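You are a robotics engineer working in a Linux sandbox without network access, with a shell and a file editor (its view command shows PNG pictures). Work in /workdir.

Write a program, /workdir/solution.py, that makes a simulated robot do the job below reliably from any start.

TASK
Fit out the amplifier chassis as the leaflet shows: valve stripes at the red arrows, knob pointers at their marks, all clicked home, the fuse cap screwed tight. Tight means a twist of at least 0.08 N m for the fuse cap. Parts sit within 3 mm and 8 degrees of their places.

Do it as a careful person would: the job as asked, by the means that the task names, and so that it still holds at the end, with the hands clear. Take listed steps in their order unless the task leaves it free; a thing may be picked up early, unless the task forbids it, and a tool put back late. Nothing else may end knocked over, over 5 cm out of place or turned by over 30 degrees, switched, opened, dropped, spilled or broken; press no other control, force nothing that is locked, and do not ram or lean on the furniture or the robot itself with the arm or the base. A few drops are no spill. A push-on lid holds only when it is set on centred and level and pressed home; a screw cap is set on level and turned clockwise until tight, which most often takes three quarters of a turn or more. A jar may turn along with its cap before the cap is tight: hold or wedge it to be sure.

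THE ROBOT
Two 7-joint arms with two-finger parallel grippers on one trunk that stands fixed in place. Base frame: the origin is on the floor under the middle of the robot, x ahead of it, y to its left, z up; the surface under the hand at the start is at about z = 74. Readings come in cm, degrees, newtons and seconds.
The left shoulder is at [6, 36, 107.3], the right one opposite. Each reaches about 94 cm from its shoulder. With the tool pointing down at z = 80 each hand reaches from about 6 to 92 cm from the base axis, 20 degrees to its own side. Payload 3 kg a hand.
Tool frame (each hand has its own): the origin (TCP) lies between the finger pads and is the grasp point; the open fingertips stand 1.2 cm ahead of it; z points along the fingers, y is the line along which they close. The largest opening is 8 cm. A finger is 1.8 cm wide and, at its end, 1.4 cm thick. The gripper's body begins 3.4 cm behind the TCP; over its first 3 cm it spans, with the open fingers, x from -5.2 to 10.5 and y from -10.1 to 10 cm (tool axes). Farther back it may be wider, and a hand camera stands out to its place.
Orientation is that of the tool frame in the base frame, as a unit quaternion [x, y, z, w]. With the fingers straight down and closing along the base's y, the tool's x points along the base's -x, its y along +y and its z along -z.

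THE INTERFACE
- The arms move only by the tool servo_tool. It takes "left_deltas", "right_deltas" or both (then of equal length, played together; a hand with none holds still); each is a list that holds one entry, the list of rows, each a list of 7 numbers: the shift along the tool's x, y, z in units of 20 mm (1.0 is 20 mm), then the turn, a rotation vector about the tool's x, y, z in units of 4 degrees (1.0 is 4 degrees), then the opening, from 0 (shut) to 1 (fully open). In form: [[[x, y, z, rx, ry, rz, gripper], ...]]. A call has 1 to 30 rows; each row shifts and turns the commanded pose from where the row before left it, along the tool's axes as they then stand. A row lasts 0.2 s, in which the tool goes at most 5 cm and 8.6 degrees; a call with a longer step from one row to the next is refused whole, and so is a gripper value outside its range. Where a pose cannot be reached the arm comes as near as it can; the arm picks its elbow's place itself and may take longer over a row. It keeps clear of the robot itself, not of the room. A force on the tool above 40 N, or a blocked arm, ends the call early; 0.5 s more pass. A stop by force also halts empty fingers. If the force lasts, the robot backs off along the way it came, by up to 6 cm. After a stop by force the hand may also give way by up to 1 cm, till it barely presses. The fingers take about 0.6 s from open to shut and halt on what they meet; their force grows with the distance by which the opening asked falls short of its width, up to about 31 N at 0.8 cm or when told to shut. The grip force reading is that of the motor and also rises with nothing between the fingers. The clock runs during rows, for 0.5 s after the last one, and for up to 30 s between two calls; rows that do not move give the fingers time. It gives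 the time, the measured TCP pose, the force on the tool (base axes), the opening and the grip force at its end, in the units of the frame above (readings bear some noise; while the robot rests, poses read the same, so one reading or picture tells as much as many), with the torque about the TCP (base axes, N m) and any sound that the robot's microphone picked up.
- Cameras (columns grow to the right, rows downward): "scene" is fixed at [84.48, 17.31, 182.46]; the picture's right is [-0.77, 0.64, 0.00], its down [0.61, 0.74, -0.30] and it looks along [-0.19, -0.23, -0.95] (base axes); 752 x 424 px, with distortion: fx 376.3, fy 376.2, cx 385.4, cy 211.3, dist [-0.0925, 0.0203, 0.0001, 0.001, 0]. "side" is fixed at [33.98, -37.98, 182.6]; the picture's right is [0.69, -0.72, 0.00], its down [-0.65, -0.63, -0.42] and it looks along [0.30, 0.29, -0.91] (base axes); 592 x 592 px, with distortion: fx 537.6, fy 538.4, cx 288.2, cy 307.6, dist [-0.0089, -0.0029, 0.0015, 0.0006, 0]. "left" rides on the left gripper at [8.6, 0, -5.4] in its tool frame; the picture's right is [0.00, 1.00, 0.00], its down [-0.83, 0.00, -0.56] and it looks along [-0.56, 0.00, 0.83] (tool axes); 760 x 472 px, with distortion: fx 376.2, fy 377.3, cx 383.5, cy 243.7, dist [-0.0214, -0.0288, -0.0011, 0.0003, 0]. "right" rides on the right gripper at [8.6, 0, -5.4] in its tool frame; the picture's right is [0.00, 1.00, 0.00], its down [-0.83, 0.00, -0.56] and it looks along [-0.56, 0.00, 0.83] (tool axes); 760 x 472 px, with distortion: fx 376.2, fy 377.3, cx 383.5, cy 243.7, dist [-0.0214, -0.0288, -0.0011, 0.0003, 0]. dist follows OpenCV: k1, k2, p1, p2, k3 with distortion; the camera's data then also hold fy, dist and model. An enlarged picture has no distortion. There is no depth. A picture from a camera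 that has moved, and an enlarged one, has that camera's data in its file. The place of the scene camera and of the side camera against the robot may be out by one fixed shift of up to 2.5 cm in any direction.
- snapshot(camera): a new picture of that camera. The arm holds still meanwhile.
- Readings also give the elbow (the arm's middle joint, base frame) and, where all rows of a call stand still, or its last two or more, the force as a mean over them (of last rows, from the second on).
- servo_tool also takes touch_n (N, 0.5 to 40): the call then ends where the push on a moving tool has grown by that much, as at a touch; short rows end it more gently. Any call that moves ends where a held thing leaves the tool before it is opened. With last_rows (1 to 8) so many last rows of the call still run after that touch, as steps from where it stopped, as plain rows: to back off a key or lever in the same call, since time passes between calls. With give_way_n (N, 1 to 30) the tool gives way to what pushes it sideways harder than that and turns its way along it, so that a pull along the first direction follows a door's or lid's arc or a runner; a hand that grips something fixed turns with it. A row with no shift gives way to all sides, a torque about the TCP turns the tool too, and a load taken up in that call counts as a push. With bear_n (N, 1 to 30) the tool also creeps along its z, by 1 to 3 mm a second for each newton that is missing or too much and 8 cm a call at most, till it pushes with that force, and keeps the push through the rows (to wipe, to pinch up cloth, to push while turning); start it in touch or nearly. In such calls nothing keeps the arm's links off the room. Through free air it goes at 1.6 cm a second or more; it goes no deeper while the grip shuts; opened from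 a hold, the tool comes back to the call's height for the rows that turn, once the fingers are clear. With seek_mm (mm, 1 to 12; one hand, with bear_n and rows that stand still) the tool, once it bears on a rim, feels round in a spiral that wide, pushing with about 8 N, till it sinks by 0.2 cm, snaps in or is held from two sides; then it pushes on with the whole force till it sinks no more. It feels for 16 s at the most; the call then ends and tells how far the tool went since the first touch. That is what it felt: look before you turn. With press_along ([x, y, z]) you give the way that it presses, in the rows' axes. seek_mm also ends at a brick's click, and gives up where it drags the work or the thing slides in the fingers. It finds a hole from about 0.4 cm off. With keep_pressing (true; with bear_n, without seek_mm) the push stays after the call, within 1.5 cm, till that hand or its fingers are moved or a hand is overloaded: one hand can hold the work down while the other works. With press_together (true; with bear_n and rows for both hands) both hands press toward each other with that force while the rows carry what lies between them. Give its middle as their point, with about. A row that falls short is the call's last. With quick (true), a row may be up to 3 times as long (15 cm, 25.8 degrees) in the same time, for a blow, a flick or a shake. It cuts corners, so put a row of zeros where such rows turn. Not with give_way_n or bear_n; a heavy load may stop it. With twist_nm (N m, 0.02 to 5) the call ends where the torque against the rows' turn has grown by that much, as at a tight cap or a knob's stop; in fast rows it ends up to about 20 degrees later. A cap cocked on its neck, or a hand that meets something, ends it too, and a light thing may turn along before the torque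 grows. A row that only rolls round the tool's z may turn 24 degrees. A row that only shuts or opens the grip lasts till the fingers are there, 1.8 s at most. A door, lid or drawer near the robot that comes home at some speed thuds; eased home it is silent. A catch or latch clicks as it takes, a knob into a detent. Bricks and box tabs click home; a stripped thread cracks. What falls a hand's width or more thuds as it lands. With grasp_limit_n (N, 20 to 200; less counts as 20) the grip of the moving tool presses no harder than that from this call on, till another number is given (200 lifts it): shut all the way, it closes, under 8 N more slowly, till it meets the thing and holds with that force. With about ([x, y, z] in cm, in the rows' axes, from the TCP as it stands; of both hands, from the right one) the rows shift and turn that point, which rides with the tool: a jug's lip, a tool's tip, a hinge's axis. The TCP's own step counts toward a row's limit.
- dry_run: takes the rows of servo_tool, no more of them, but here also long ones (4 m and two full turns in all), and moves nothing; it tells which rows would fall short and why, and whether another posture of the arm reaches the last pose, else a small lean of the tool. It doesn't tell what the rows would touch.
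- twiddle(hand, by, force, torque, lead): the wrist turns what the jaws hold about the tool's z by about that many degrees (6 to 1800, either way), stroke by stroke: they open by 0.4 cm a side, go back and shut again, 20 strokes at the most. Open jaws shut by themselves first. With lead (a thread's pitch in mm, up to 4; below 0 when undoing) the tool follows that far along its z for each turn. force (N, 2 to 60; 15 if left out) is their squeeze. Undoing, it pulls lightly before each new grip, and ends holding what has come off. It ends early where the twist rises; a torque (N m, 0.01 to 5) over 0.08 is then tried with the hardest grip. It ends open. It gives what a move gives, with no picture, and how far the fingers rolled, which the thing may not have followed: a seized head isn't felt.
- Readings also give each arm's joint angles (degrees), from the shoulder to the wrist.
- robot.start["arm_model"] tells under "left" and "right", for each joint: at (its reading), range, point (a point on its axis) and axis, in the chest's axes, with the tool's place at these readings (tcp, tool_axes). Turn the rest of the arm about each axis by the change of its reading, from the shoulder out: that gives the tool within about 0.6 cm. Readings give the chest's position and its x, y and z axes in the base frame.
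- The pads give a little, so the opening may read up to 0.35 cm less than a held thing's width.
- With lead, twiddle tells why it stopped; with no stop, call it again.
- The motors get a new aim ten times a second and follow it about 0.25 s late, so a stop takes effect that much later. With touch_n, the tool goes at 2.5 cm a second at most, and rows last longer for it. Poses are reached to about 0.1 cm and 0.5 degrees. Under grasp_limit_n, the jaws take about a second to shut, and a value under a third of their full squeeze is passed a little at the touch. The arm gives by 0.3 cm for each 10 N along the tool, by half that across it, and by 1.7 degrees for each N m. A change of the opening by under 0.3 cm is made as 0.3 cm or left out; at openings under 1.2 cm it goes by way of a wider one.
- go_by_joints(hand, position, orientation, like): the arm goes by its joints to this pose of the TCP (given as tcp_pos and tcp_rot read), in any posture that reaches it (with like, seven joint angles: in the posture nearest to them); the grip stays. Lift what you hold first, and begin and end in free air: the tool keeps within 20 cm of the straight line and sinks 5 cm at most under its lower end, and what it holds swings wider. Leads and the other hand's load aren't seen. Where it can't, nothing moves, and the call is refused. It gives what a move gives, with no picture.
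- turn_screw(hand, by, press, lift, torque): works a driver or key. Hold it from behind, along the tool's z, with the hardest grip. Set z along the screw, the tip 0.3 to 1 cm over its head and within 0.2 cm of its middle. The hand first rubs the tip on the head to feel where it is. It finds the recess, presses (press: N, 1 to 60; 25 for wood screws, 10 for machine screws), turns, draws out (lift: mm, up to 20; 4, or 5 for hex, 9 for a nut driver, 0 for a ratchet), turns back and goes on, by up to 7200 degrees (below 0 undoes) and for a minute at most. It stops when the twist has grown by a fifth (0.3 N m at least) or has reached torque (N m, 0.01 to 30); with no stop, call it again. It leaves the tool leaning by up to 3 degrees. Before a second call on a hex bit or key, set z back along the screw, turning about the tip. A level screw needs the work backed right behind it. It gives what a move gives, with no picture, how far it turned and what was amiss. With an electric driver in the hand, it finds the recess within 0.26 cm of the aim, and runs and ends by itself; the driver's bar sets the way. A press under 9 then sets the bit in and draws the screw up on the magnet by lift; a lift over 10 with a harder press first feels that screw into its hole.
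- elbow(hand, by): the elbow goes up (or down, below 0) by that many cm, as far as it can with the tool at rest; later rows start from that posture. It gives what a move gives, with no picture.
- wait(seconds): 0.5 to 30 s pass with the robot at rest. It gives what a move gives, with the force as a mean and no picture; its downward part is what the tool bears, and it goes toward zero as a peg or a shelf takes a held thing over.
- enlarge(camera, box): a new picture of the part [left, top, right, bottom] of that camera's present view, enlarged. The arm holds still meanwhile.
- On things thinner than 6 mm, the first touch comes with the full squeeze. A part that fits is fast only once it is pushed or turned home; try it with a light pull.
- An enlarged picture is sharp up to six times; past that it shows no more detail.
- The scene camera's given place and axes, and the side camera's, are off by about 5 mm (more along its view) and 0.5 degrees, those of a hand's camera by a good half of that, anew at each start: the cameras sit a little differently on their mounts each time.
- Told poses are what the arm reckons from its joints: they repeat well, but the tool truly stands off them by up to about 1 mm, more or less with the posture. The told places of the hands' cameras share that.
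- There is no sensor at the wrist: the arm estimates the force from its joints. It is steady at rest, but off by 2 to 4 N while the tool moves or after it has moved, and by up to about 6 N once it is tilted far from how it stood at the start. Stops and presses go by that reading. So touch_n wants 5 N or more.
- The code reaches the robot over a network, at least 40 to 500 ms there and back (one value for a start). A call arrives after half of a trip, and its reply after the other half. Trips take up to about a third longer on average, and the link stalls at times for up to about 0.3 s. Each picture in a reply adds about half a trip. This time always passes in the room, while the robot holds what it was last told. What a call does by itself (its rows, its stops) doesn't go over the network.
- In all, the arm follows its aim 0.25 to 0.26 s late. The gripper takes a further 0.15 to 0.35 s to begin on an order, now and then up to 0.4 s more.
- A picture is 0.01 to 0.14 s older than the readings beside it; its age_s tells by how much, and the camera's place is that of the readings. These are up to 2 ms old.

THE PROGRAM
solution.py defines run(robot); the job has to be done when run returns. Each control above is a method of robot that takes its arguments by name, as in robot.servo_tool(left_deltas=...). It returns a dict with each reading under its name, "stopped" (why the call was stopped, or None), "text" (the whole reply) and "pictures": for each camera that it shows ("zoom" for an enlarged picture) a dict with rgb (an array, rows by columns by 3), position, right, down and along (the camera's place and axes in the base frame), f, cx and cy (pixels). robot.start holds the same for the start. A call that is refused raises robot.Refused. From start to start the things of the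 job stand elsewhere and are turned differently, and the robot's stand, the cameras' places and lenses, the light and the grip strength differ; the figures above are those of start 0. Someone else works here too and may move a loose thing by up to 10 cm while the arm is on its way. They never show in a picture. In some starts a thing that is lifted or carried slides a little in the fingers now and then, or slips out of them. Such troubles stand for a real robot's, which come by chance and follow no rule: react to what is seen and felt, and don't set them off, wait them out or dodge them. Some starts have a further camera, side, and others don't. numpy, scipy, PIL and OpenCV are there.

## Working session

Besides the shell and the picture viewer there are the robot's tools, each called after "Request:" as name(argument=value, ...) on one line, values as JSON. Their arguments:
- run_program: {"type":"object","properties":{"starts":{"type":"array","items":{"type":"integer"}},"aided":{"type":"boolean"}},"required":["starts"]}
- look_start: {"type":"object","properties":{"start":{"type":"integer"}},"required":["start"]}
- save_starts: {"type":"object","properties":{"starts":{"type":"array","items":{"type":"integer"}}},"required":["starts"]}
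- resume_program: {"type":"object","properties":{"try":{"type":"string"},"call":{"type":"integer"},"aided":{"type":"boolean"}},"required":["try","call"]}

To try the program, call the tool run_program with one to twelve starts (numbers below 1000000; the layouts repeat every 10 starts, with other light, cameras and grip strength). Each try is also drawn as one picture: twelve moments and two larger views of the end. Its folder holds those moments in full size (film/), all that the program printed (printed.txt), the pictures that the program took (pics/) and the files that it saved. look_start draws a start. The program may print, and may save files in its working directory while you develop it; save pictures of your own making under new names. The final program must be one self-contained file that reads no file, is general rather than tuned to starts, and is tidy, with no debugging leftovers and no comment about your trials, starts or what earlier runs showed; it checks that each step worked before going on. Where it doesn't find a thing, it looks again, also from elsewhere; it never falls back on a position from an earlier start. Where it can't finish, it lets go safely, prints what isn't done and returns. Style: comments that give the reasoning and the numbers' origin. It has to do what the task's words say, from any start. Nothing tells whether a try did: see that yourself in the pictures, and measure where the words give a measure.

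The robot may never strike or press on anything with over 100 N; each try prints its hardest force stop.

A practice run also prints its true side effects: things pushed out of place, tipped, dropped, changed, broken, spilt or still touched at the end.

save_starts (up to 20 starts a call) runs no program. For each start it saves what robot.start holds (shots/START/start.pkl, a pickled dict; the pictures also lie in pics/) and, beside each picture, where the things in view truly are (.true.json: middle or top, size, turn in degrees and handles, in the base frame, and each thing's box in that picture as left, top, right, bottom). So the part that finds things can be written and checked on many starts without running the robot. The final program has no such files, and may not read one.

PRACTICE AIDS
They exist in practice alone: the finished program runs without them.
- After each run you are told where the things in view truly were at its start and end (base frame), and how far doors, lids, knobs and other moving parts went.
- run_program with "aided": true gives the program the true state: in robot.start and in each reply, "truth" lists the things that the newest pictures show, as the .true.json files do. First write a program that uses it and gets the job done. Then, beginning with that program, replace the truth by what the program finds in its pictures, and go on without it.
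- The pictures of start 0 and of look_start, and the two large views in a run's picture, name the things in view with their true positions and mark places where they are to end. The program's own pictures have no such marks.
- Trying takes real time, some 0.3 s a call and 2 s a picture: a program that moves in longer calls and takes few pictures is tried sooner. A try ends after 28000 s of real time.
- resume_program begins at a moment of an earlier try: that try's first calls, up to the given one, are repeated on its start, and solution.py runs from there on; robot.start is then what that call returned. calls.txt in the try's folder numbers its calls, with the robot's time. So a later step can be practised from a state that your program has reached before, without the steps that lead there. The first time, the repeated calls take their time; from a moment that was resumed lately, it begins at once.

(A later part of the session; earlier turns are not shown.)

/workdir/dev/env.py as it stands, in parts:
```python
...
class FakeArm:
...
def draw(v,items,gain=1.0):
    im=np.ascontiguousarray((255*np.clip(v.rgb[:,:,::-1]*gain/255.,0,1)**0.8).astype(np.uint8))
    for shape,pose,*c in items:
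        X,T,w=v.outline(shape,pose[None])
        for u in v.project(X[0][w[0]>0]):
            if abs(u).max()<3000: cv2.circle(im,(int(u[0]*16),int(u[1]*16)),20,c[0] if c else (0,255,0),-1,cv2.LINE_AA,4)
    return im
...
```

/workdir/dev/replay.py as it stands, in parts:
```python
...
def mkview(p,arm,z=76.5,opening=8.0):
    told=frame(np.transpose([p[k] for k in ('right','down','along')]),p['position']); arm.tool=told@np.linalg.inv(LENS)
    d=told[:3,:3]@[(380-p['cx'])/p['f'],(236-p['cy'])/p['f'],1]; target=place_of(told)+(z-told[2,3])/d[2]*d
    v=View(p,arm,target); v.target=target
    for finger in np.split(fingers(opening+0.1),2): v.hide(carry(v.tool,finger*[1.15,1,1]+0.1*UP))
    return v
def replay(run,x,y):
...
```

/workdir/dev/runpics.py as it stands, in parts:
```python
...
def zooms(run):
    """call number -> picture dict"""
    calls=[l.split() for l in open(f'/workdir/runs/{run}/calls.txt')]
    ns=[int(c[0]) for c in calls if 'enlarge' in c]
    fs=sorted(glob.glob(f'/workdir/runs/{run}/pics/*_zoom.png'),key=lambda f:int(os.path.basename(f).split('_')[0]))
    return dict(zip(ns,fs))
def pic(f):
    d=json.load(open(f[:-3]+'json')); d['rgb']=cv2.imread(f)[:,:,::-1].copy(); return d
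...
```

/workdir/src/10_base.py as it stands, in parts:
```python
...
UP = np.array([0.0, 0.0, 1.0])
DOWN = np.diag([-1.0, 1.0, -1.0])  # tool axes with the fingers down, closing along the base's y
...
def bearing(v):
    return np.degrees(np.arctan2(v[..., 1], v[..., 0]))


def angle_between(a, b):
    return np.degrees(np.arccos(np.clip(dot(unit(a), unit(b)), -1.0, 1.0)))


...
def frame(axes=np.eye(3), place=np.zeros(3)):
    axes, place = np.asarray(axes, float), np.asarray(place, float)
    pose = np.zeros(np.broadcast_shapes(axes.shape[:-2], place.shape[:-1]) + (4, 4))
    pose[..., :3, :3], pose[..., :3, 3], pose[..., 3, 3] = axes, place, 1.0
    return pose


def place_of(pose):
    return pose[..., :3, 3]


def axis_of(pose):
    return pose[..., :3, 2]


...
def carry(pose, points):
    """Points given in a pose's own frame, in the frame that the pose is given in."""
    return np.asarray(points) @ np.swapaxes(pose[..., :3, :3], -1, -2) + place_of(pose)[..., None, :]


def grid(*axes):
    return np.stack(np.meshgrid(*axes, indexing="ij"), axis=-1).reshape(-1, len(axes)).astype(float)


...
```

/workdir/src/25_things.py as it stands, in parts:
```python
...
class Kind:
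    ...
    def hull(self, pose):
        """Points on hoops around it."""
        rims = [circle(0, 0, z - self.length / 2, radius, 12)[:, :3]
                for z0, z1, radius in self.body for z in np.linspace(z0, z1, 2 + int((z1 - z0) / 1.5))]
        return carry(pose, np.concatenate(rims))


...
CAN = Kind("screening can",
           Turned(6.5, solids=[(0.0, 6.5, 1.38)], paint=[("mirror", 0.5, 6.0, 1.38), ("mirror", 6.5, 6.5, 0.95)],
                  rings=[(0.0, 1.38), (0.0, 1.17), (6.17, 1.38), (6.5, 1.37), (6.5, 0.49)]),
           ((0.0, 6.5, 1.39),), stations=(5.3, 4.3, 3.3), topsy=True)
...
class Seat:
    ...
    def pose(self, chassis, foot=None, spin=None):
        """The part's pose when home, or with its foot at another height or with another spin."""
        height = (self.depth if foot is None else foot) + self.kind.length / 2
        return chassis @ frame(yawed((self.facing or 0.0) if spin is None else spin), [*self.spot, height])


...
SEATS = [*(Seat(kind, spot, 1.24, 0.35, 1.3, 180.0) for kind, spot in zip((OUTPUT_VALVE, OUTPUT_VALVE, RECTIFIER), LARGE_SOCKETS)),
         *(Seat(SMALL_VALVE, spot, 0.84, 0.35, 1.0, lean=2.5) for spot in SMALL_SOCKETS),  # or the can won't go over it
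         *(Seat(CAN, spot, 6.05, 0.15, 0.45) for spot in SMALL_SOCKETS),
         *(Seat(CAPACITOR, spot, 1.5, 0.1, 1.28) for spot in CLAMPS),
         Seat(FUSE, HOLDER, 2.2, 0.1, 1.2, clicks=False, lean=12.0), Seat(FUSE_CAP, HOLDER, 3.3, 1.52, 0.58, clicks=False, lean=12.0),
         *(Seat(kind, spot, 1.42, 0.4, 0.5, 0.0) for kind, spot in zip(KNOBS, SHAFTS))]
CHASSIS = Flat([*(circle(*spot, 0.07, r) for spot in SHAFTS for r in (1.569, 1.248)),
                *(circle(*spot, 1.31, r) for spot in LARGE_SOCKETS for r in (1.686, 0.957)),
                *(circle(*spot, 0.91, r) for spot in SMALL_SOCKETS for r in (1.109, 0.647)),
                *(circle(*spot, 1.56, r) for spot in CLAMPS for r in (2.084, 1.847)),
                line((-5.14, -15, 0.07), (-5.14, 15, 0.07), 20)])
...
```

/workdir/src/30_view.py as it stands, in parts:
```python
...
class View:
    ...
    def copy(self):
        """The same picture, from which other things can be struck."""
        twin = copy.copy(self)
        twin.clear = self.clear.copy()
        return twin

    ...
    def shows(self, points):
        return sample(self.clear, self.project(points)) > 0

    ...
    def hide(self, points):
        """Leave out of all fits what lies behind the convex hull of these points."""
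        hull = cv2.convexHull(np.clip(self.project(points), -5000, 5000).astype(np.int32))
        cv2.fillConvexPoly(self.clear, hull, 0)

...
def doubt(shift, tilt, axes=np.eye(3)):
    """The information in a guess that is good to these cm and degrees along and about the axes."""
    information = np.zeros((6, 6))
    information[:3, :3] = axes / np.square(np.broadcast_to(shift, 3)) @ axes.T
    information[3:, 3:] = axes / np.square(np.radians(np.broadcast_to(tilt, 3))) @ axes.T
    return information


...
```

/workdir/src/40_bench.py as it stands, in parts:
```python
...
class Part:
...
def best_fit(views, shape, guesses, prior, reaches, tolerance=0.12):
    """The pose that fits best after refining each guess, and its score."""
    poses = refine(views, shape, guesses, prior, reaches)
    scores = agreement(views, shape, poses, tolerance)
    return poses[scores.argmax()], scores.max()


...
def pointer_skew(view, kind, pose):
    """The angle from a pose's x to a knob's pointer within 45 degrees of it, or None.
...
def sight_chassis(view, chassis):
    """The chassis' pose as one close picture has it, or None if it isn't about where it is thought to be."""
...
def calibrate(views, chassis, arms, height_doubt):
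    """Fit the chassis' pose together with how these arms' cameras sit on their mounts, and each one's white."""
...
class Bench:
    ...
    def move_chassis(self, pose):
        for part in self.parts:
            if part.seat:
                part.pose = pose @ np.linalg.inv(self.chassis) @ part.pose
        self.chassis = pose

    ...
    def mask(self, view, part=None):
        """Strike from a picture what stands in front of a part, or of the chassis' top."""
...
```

View /workdir/pics/a.png

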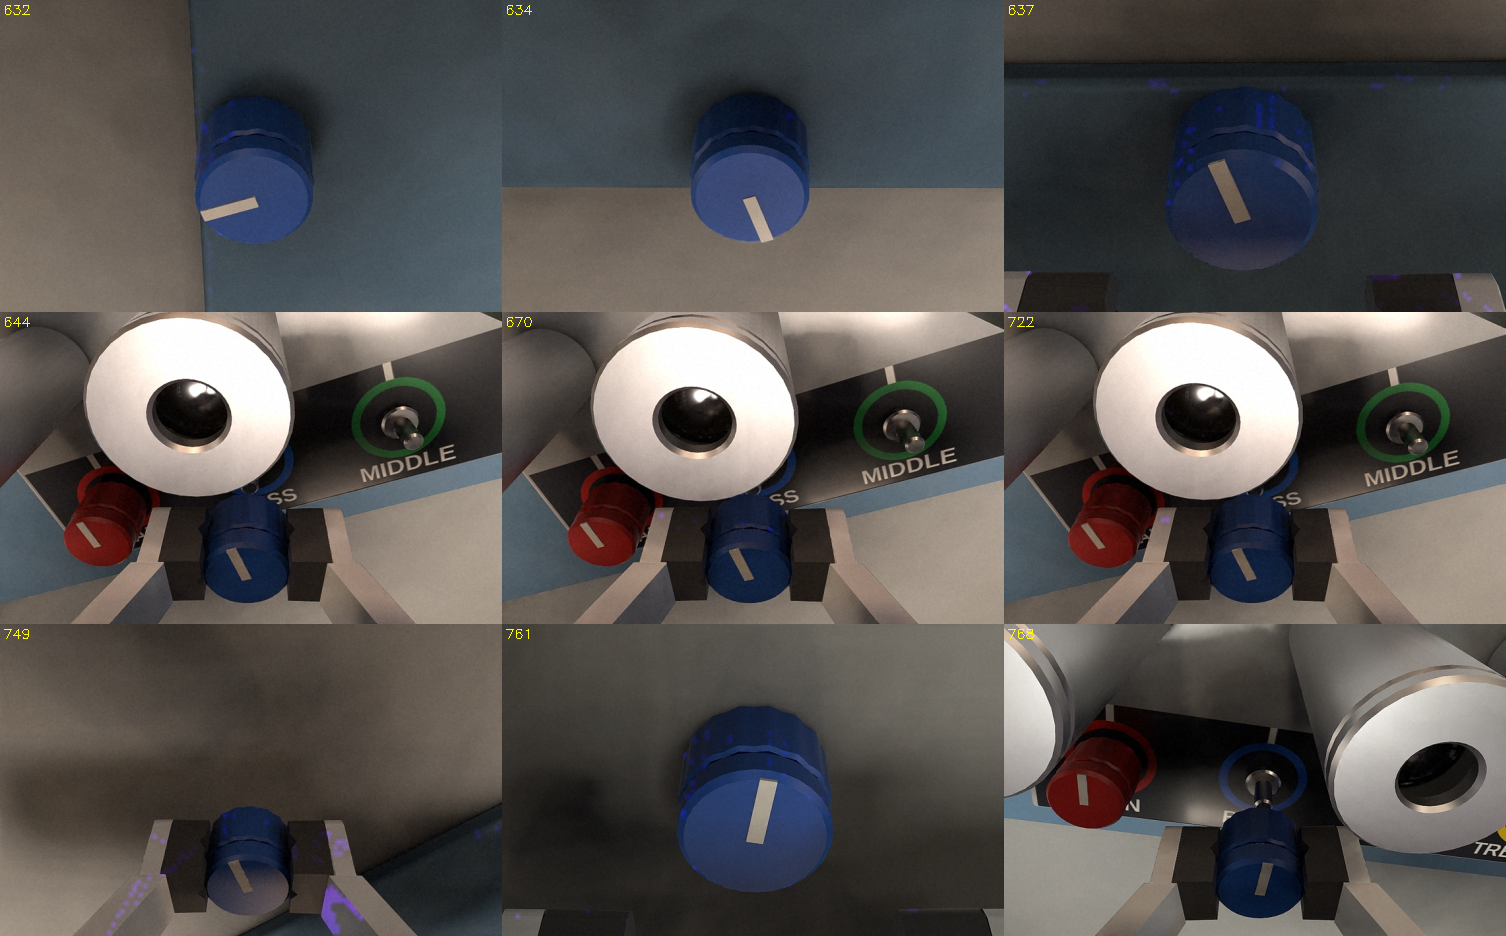

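```bash
cd /workdir && export OMP_NUM_THREADS=1 && cat > /tmp/m.py <<'E'
import sys; sys.argv=sys.argv[:1]
exec(open('/workdir/dev/replay.py').read())
run='037_start110'; Z=zooms(run); ns=sorted(Z); arms=[FakeArm('left'),FakeArm('right')]
for a in arms: a.load=None
bench=Bench(frame(place=[66.5,-1,79.3]))
cal=[mkview(pic(Z[n]),arms[k//4],79.3) for k,n in enumerate(ns[1:9])]
for v in cal: bench.mask(v)
bench.move_chassis(calibrate(cal,bench.chassis,arms,0.002))
print(place_of(bench.chassis),[place_of(a.mount) for a in arms])
for s in SEATS[:14]: bench.parts.append(Part(s.kind,s.pose(bench.chassis),s))
seat=SEATS[14]; kind=seat.kind; tiles=[]
for n in (644,670,696,722,768):
  for arm in arms[:1]:
    v=mkview(pic(Z[n]),arm,82.0,2.2)
    T=v.tool; print(n,'tool',place_of(T),'yaw',bearing((T[:3,:3]@DOWN)[:,0]).round(1),'axis',axis_of(T))
    g=frame(place=place_of(T)+grid(np.linspace(-.6,.6,5),np.linspace(-.6,.6,5),np.linspace(-1.2,0.2,8)))
    q,s2=best_fit([v],kind.shape,g,doubt((0.3,0.3,0.3),3),(0.2,0.12,0.08),0.08)
    print('  knob',place_of(q),'tilt',angle_between(axis_of(q),UP).round(1),'score',s2.round(2),'in tool',place_of(np.linalg.inv(T)@q),'skew',pointer_skew(v,kind,q)+bearing(q[:3,0]))
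    arm.load=Part(kind,q); w=v.copy(); bench.mask(w,arm.load); w.hide(kind.hull(q)); arm.load=None
    wire=CHASSIS.wire[w.shows(carry(bench.chassis,CHASSIS.wire[:,:3]))]
    c=sight_chassis(w,bench.chassis); print('  wire',len(wire),'chassis',None if c is None else (place_of(c),bearing(c[:3,0]).round(2),place_of(seat.pose(c))))
    tiles.append(draw(v,[(kind.shape,q),(CHASSIS,c if c is not None else bench.chassis,(0,0,255)),(CAN.shape,SEATS[7].pose(bench.chassis),(255,0,255))]))
cv2.imwrite('/workdir/pics/a.png',np.vstack([np.hstack(tiles[:2]),np.hstack(tiles[3:5])]))
E
python3 /tmp/m.py
```

```text
[66.47 -1.   79.3 ] [array([ 0.14, -0.23,  0.02]), array([-0.09, -0.23,  0.23])]
644 tool [59.11  6.78 83.66] yaw 160.5 axis [ 0.12 -0.04 -0.99]
  knob [59.07  6.81 83.09] tilt 0.5 score 0.89 in tool [-0.13 -0.02  0.56] skew -0.07513840290195896
  wire 60 chassis (array([66.46, -0.91, 79.31]), np.float64(0.09), array([59.15,  6.78, 80.61]))
670 tool [59.21  6.75 83.7 ] yaw 160.9 axis [ 0.12 -0.04 -0.99]
  knob [58.75  6.98 82.72] tilt 0.6 score 0.84 in tool [-0.63 -0.06  0.9 ] skew 0.22506733628915557
  wire 56 chassis (array([66.5, -0.9, 79.3]), np.float64(0.17), array([59.17,  6.78, 80.6 ]))
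696 tool [59.16  6.71 83.63] yaw 160.9 axis [ 0.12 -0.04 -0.99]
  knob [58.93  6.8  82.84] tilt 0.5 score 0.86 in tool [-0.35 -0.    0.76] skew 0.06622535818155027
  wire 55 chassis (array([66.5 , -0.89, 79.3 ]), np.float64(0.17), array([59.18,  6.78, 80.6 ]))
722 tool [59.2   6.77 83.63] yaw 161.2 axis [ 0.13 -0.04 -0.99]
  knob [58.91  6.82 82.9 ] tilt 0.7 score 0.84 in tool [-0.39  0.04  0.69] skew 0.4338700585247378
  wire 57 chassis (array([66.51, -0.9 , 79.31]), np.float64(0.14), array([59.19,  6.79, 80.61]))
768 tool [59.11  6.82 83.38] yaw -170.4 axis [ 0.11  0.02 -0.99]
  knob [59.17  6.57 82.88] tilt 1.0 score 0.91 in tool [-0.04  0.26  0.5 ] skew -0.1569179499177675
  wire 57 chassis (array([66.56, -1.13, 79.31]), np.float64(0.34), array([59.21,  6.53, 80.61]))
```

View /workdir/pics/a.png

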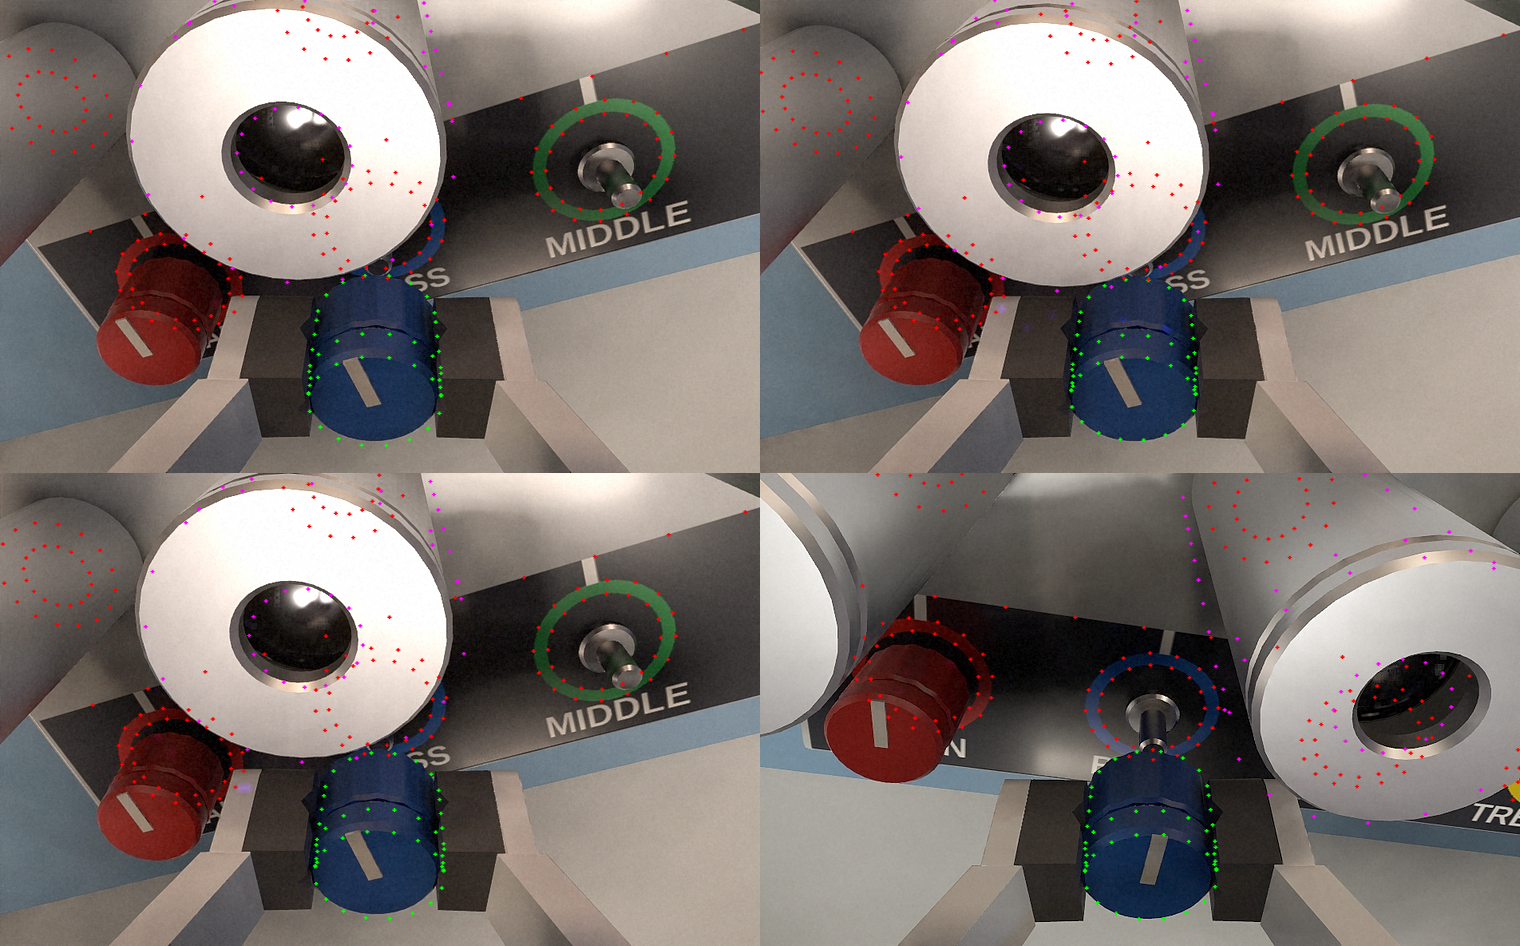

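Request:
run_program(starts=[115,116,117,118,119])

```text
start 115: the program ran to its end; ended at 2151 s after 810 calls; force stops 1, the hardest at 40 N; side effects: none; picture: runs/038_start115/film.png
truly, at the start (base frame, cm): amplifier chassis middle [71.5, 9.0, 80.1], turned -90.0 degrees; glass fuse middle [71.0, -30.0, 76.4], turned -90.0 degrees; small valve middle [71.0, 46.0, 78.1], turned -90.0 degrees; screening can middle [81.5, -14.0, 78.0], turned -90.0 degrees; small valve middle [71.0, 39.0, 78.1], turned -90.0 degrees; screening can middle [81.5, -21.0, 78.0], turned -90.0 degrees; small valve middle [70.5, 27.1, 75.8], turned -158.0 degrees; screening can middle [81.5, -28.0, 78.0], turned -90.0 degrees; output valve middle [80.0, 39.0, 79.7], turned -65.0 degrees; output valve middle [85.0, 33.0, 76.3], turned -91.0 degrees; rectifier valve middle [80.0, 46.0, 78.9], turned -55.0 degrees; filter capacitor middle [69.5, -42.7, 75.8], turned 86.0 degrees; filter capacitor middle [70.3, -15.0, 76.5], turned 4.0 degrees; red pointer knob middle [63.0, -24.4, 75.7], turned -154.0 degrees; blue pointer knob middle [59.5, 31.9, 75.7], turned 30.0 degrees; green pointer knob middle [56.9, 51.4, 75.7], turned 76.0 degrees
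truly, at the end (base frame, cm): amplifier chassis middle [71.5, 9.0, 80.1], turned -90.0 degrees; glass fuse middle [63.9, -4.5, 81.0], turned -110.0 degrees; small valve middle [69.6, 15.5, 82.5], turned 30.0 degrees; screening can middle [69.7, 9.5, 82.7], turned -110.0 degrees; small valve middle [69.7, 21.5, 82.4], turned -91.0 degrees; screening can middle [69.7, 15.5, 82.7], turned -98.0 degrees; small valve middle [69.7, 9.5, 82.5], turned -152.0 degrees; screening can middle [69.6, 21.5, 82.7], turned 64.0 degrees; output valve middle [77.0, 21.5, 84.3], turned -90.0 degrees; output valve middle [77.0, 15.0, 84.3], turned -89.0 degrees; rectifier valve middle [77.0, 8.5, 83.5], turned -89.0 degrees; filter capacitor middle [69.6, -3.4, 82.3], turned -63.0 degrees; filter capacitor middle [69.6, 3.2, 82.3], turned 164.0 degrees; red pointer knob middle [64.1, 22.0, 80.6], turned -91.0 degrees; blue pointer knob middle [64.2, 16.7, 80.6], turned -90.0 degrees; green pointer knob middle [64.2, 11.4, 80.6], turned -90.0 degrees
Trouble: the output valve slipped out of the fingers.

start 116: the program ran to its end; ended at 2352 s after 853 calls; force stops 0; side effects: none; picture: runs/038_start116/film.png
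truly, at the start (base frame, cm): amplifier chassis middle [71.5, -11.0, 80.1], turned -90.0 degrees; glass fuse middle [71.0, -50.0, 76.4], turned -90.0 degrees; small valve middle [71.0, 26.0, 78.1], turned -90.0 degrees; screening can middle [83.0, -38.4, 76.2], turned -9.0 degrees; small valve middle [71.0, 19.0, 78.1], turned -90.0 degrees; screening can middle [76.2, -38.7, 76.2], turned 100.0 degrees; small valve middle [71.0, 12.0, 78.1], turned -90.0 degrees; screening can middle [81.5, -48.0, 78.0], turned -90.0 degrees; output valve middle [80.0, 19.0, 79.7], turned -65.0 degrees; output valve middle [75.2, 12.4, 76.3], turned -174.0 degrees; rectifier valve middle [80.0, 26.0, 78.9], turned -55.0 degrees; filter capacitor middle [67.5, -32.4, 76.6], turned 86.0 degrees; filter capacitor middle [69.0, -39.1, 76.6], turned 174.0 degrees; red pointer knob middle [64.7, -42.4, 75.7], turned 127.0 degrees; blue pointer knob middle [57.7, 9.6, 75.7], turned -55.0 degrees; green pointer knob middle [58.4, 23.7, 75.7], turned -120.0 degrees
truly, at the end (base frame, cm): amplifier chassis middle [71.5, -11.0, 80.1], turned -90.0 degrees; glass fuse middle [63.9, -24.4, 81.0], turned 90.0 degrees; small valve middle [69.6, -4.5, 82.4], turned 40.0 degrees; screening can middle [69.7, -10.5, 82.7], turned -125.0 degrees; small valve middle [69.7, -10.5, 82.5], turned 69.0 degrees; screening can middle [69.7, -4.5, 82.7], turned -124.0 degrees; small valve middle [69.6, 1.5, 82.4], turned -91.0 degrees; screening can middle [69.7, 1.5, 82.7], turned -87.0 degrees; output valve middle [77.0, 1.6, 84.3], turned -91.0 degrees; output valve middle [77.0, -5.0, 84.3], turned -90.0 degrees; rectifier valve middle [77.0, -11.5, 83.5], turned -90.0 degrees; filter capacitor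 middle [69.6, -23.5, 82.3], turned -115.0 degrees; filter capacitor middle [69.7, -16.9, 82.3], turned 108.0 degrees; red pointer knob middle [64.2, 2.0, 80.6], turned -90.0 degrees; blue pointer knob middle [64.2, -3.3, 80.6], turned -90.0 degrees; green pointer knob middle [64.2, -8.6, 80.6], turned -90.0 degrees
Trouble: the green knob has turned so far in the fingers that the hand has no room.

start 117: the program ran to its end; ended at 1924 s after 738 calls; force stops 1, the hardest at 40 N; side effects: none; picture: runs/038_start117/film.png
truly, at the start (base frame, cm): amplifier chassis middle [71.5, -11.0, 80.1], turned -90.0 degrees; glass fuse middle [71.0, -50.0, 76.4], turned -90.0 degrees; small valve middle [71.0, 26.0, 78.1], turned -90.0 degrees; screening can middle [81.5, -34.0, 78.0], turned -90.0 degrees; small valve middle [71.0, 19.0, 78.1], turned -90.0 degrees; screening can middle [81.5, -41.0, 78.0], turned -90.0 degrees; small valve middle [71.0, 12.0, 78.1], turned -90.0 degrees; screening can middle [76.0, -35.3, 76.2], turned 30.0 degrees; output valve middle [80.0, 19.0, 79.7], turned -65.0 degrees; output valve middle [80.0, 12.0, 79.7], turned -110.0 degrees; rectifier valve middle [80.0, 26.0, 78.9], turned -55.0 degrees; filter capacitor middle [53.3, -36.4, 76.2], turned -136.0 degrees; filter capacitor middle [69.9, -44.4, 76.6], turned 90.0 degrees; red pointer knob middle [61.6, -43.8, 75.7], turned 175.0 degrees; blue pointer knob middle [59.6, 14.6, 75.7], turned -13.0 degrees; green pointer knob middle [60.0, 28.2, 75.7], turned -174.0 degrees
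truly, at the end (base frame, cm): amplifier chassis middle [71.5, -11.0, 80.1], turned -90.0 degrees; glass fuse middle [63.9, -24.5, 81.0], turned -90.0 degrees; small valve middle [69.7, -4.5, 82.4], turned 40.0 degrees; screening can middle [69.7, -4.5, 82.7], turned 170.0 degrees; small valve middle [69.7, 1.5, 82.5], turned -91.0 degrees; screening can middle [69.7, 1.5, 82.7], turned -177.0 degrees; small valve middle [69.7, -10.4, 82.5], turned 170.0 degrees; screening can middle [69.7, -10.5, 82.7], turned -64.0 degrees; output valve middle [77.1, 1.5, 84.2], turned -90.0 degrees; output valve middle [77.0, -5.0, 84.3], turned -91.0 degrees; rectifier valve middle [77.0, -11.5, 83.5], turned -90.0 degrees; filter capacitor middle [69.6, -16.8, 82.3], turned -96.0 degrees; filter capacitor middle [69.6, -23.4, 82.3], turned 171.0 degrees; red pointer knob middle [64.2, 2.0, 80.6], turned -90.0 degrees; blue pointer knob middle [64.2, -3.3, 80.6], turned -90.0 degrees; green pointer knob middle [64.2, -8.6, 80.6], turned -90.0 degrees

start 118: the program ran to its end; ended at 2138 s after 800 calls; force stops 0; side effects: none; picture: runs/038_start118/film.png
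truly, at the start (base frame, cm): amplifier chassis middle [71.5, -6.0, 80.1], turned -90.0 degrees; glass fuse middle [71.0, -45.0, 76.4], turned -90.0 degrees; small valve middle [71.0, 31.0, 78.1], turned -90.0 degrees; screening can middle [83.1, -29.0, 76.2], turned -179.0 degrees; small valve middle [71.0, 24.0, 78.1], turned -90.0 degrees; screening can middle [76.9, -31.5, 76.2], turned 39.0 degrees; small valve middle [71.2, 11.7, 75.8], turned -107.0 degrees; screening can middle [81.5, -43.0, 78.0], turned -90.0 degrees; output valve middle [80.0, 24.0, 79.7], turned -65.0 degrees; output valve middle [80.0, 17.0, 79.7], turned -110.0 degrees; rectifier valve middle [80.0, 31.0, 78.9], turned -55.0 degrees; filter capacitor middle [71.8, -25.6, 76.6], turned 3.0 degrees; filter capacitor middle [65.6, -30.3, 76.6], turned 12.0 degrees; red pointer knob middle [64.3, -40.1, 75.7], turned 166.0 degrees; blue pointer knob middle [60.3, 15.7, 75.7], turned 28.0 degrees; green pointer knob middle [51.1, 31.8, 74.9], turned -2.0 degrees
truly, at the end (base frame, cm): amplifier chassis middle [71.5, -6.0, 80.1], turned -90.0 degrees; glass fuse middle [63.9, -19.5, 81.0], turned 130.0 degrees; small valve middle [69.6, 0.5, 82.5], turned -150.0 degrees; screening can middle [69.7, -5.5, 82.7], turned -107.0 degrees; small valve middle [69.7, 6.5, 82.5], turned -90.0 degrees; screening can middle [69.7, 0.5, 82.7], turned 117.0 degrees; small valve middle [69.6, -5.5, 82.5], turned -36.0 degrees; screening can middle [69.7, 6.5, 82.7], turned -75.0 degrees; output valve middle [77.1, 6.5, 84.3], turned -91.0 degrees; output valve middle [77.0, 0.0, 84.3], turned -90.0 degrees; rectifier valve middle [77.0, -6.5, 83.5], turned -90.0 degrees; filter capacitor middle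 [69.6, -11.8, 82.3], turned 149.0 degrees; filter capacitor middle [69.6, -18.5, 82.3], turned -63.0 degrees; red pointer knob middle [64.2, 7.0, 80.6], turned -89.0 degrees; blue pointer knob middle [64.2, 1.7, 80.6], turned -90.0 degrees; green pointer knob middle [64.2, -3.6, 80.6], turned -90.0 degrees

start 119: the program ran to its end; ended at 2136 s after 790 calls; force stops 0; side effects: none; picture: runs/038_start119/film.png
truly, at the start (base frame, cm): amplifier chassis middle [71.5, -11.0, 80.1], turned -90.0 degrees; glass fuse middle [71.0, -50.0, 76.4], turned -90.0 degrees; small valve middle [71.0, 26.0, 78.1], turned -90.0 degrees; screening can middle [81.5, -34.0, 78.0], turned -90.0 degrees; small valve middle [71.0, 19.0, 78.1], turned -90.0 degrees; screening can middle [76.7, -38.3, 76.2], turned 93.0 degrees; small valve middle [75.3, 12.2, 75.8], turned 99.0 degrees; screening can middle [81.5, -48.0, 78.0], turned -90.0 degrees; output valve middle [80.0, 19.0, 79.7], turned -65.0 degrees; output valve middle [80.0, 12.0, 79.7], turned -110.0 degrees; rectifier valve middle [80.0, 26.0, 78.9], turned -55.0 degrees; filter capacitor middle [44.6, -33.3, 75.8], turned -23.0 degrees; filter capacitor middle [71.0, -45.8, 76.5], turned 18.0 degrees; red pointer knob middle [61.2, -44.6, 75.7], turned -114.0 degrees; blue pointer knob middle [53.6, 12.2, 74.9], turned -83.0 degrees; green pointer knob middle [59.0, 27.1, 75.7], turned 36.0 degrees
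truly, at the end (base frame, cm): amplifier chassis middle [71.5, -11.0, 80.1], turned -90.0 degrees; glass fuse middle [63.9, -24.5, 81.0], turned -90.0 degrees; small valve middle [69.6, -4.5, 82.5], turned -140.0 degrees; screening can middle [69.7, -4.5, 82.7], turned 170.0 degrees; small valve middle [69.6, 1.5, 82.5], turned -90.0 degrees; screening can middle [69.7, -10.5, 82.7], turned -91.0 degrees; small valve middle [69.7, -10.5, 82.5], turned 85.0 degrees; screening can middle [69.7, 1.5, 82.7], turned -89.0 degrees; output valve middle [77.0, 1.6, 84.3], turned -91.0 degrees; output valve middle [77.0, -4.9, 84.3], turned -90.0 degrees; rectifier valve middle [77.0, -11.4, 83.5], turned -91.0 degrees; filter capacitor middle [69.6, -16.8, 82.3], turned -178.0 degrees; filter capacitor middle [69.6, -23.4, 82.3], turned 136.0 degrees; red pointer knob middle [64.2, 2.0, 80.6], turned -89.0 degrees; blue pointer knob middle [64.2, -3.3, 80.6], turned -90.0 degrees; green pointer knob middle [64.2, -8.6, 80.6], turned -90.0 degrees
```

```bash
cd /workdir && export OMP_NUM_THREADS=1 && A="038_start115:71.5:9 038_start116:71.5:-11 038_start117:71.5:-11 038_start118:71.5:-6 038_start119:71.5:-11"; python3 dev/endcheck.py $A; python3 dev/endmeasure.py $A; for r in 115 116 117 118 119; do echo $r; grep -n twiddle runs/038_start$r/calls.txt | awk '{print $2}' | tr '\n' ' '; echo; done
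```

```text
038_start115
   fuse cap: 
   red knob: dz +0.11 -1deg (0.94)
   blue knob: dz -0.03 -0deg (0.94); dz +0.05 -0deg (0.71)
   green knob: dz +0.09 -0deg (0.90); dz -0.04 -0deg (0.93)
   yellow knob: dz -0.03 +0deg (0.97); dz -0.09 +0deg (0.89)
   white knob: dz +0.09 -0deg (0.90); dz +0.02 -0deg (0.94)
038_start116
   fuse cap: dz +0.00 (0.66)
   red knob: dz +0.06 -0deg (0.98)
   blue knob: dz +0.12 -0deg (0.93); dz -0.10 -0deg (0.96)
   green knob: dz +0.04 +0deg (0.97); dz +0.07 +0deg (0.99)
   yellow knob: dz -0.04 -0deg (0.99); dz -0.08 -0deg (0.99)
   white knob: dz +0.10 -0deg (0.94); dz +0.06 -0deg (0.98)
038_start117
   fuse cap: dz +0.27 (0.58)
   red knob: 
   blue knob: dz -0.05 -0deg (0.77); dz -0.19 -0deg (0.96)
   green knob: dz -0.07 -0deg (0.97); dz -0.08 -0deg (0.96)
   yellow knob: dz -0.12 +0deg (0.98); dz -0.04 +1deg (0.98)
   white knob: dz -0.08 -0deg (0.97); dz -0.09 +0deg (0.96)
038_start118
   fuse cap: dz +0.04 (0.54)
   red knob: 
   blue knob: dz -0.33 -1deg (0.80); dz +0.20 -0deg (0.90)
   green knob: dz +0.00 -1deg (0.78); dz -0.04 -1deg (0.83)
   yellow knob: dz +0.09 -0deg (0.98); dz -0.05 -0deg (0.98)
   white knob: dz +0.14 -0deg (0.95); dz -0.28 -0deg (0.91)
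038_start119
   fuse cap: dz -0.13 (0.56)
   red knob: 
   blue knob: dz +0.06 -0deg (0.92); dz -0.08 -1deg (0.93)
   green knob: dz -0.09 -0deg (0.97); dz +0.07 -0deg (0.95)
   yellow knob: dz +0.05 +0deg (0.98); dz -0.09 +0deg (0.96)
   white knob: dz -0.05 -0deg (0.92); dz -0.02 +0deg (0.89)
115
1549.8 1558.2 1566.6 1575.0 1583.5 1591.6 1599.7 1608.1 1616.2 1624.4 1632.8 1641.2 1649.6 1658.1 1666.5 1683.0 1696.7 
116
1633.4 1642.4 1651.0 1659.9 1669.1 1678.9 1688.4 1697.3 1707.1 1715.7 1724.3 1733.2 1741.8 1751.3 1760.8 1770.9 1787.6 1803.3 
117
1315.3 1323.5 1331.6 1339.8 1347.9 1356.1 1364.5 1373.0 1381.1 1389.3 1397.7 1405.8 1414.0 1422.4 1430.9 1447.8 1461.3 1474.3 
118
1466.6 1474.7 1482.8 1491.5 1499.9 1508.3 1516.5 1524.6 1532.7 1540.8 1549.2 1557.3 1565.7 1574.1 1582.2 1591.0 1606.3 1620.0 
119
1499.8 1508.4 1517.0 1525.6 1534.3 1542.9 1551.5 1559.8 1568.4 1577.0 1585.5 1594.1 1602.7 1611.3 1619.9 1628.5 1642.6 1655.7 
```

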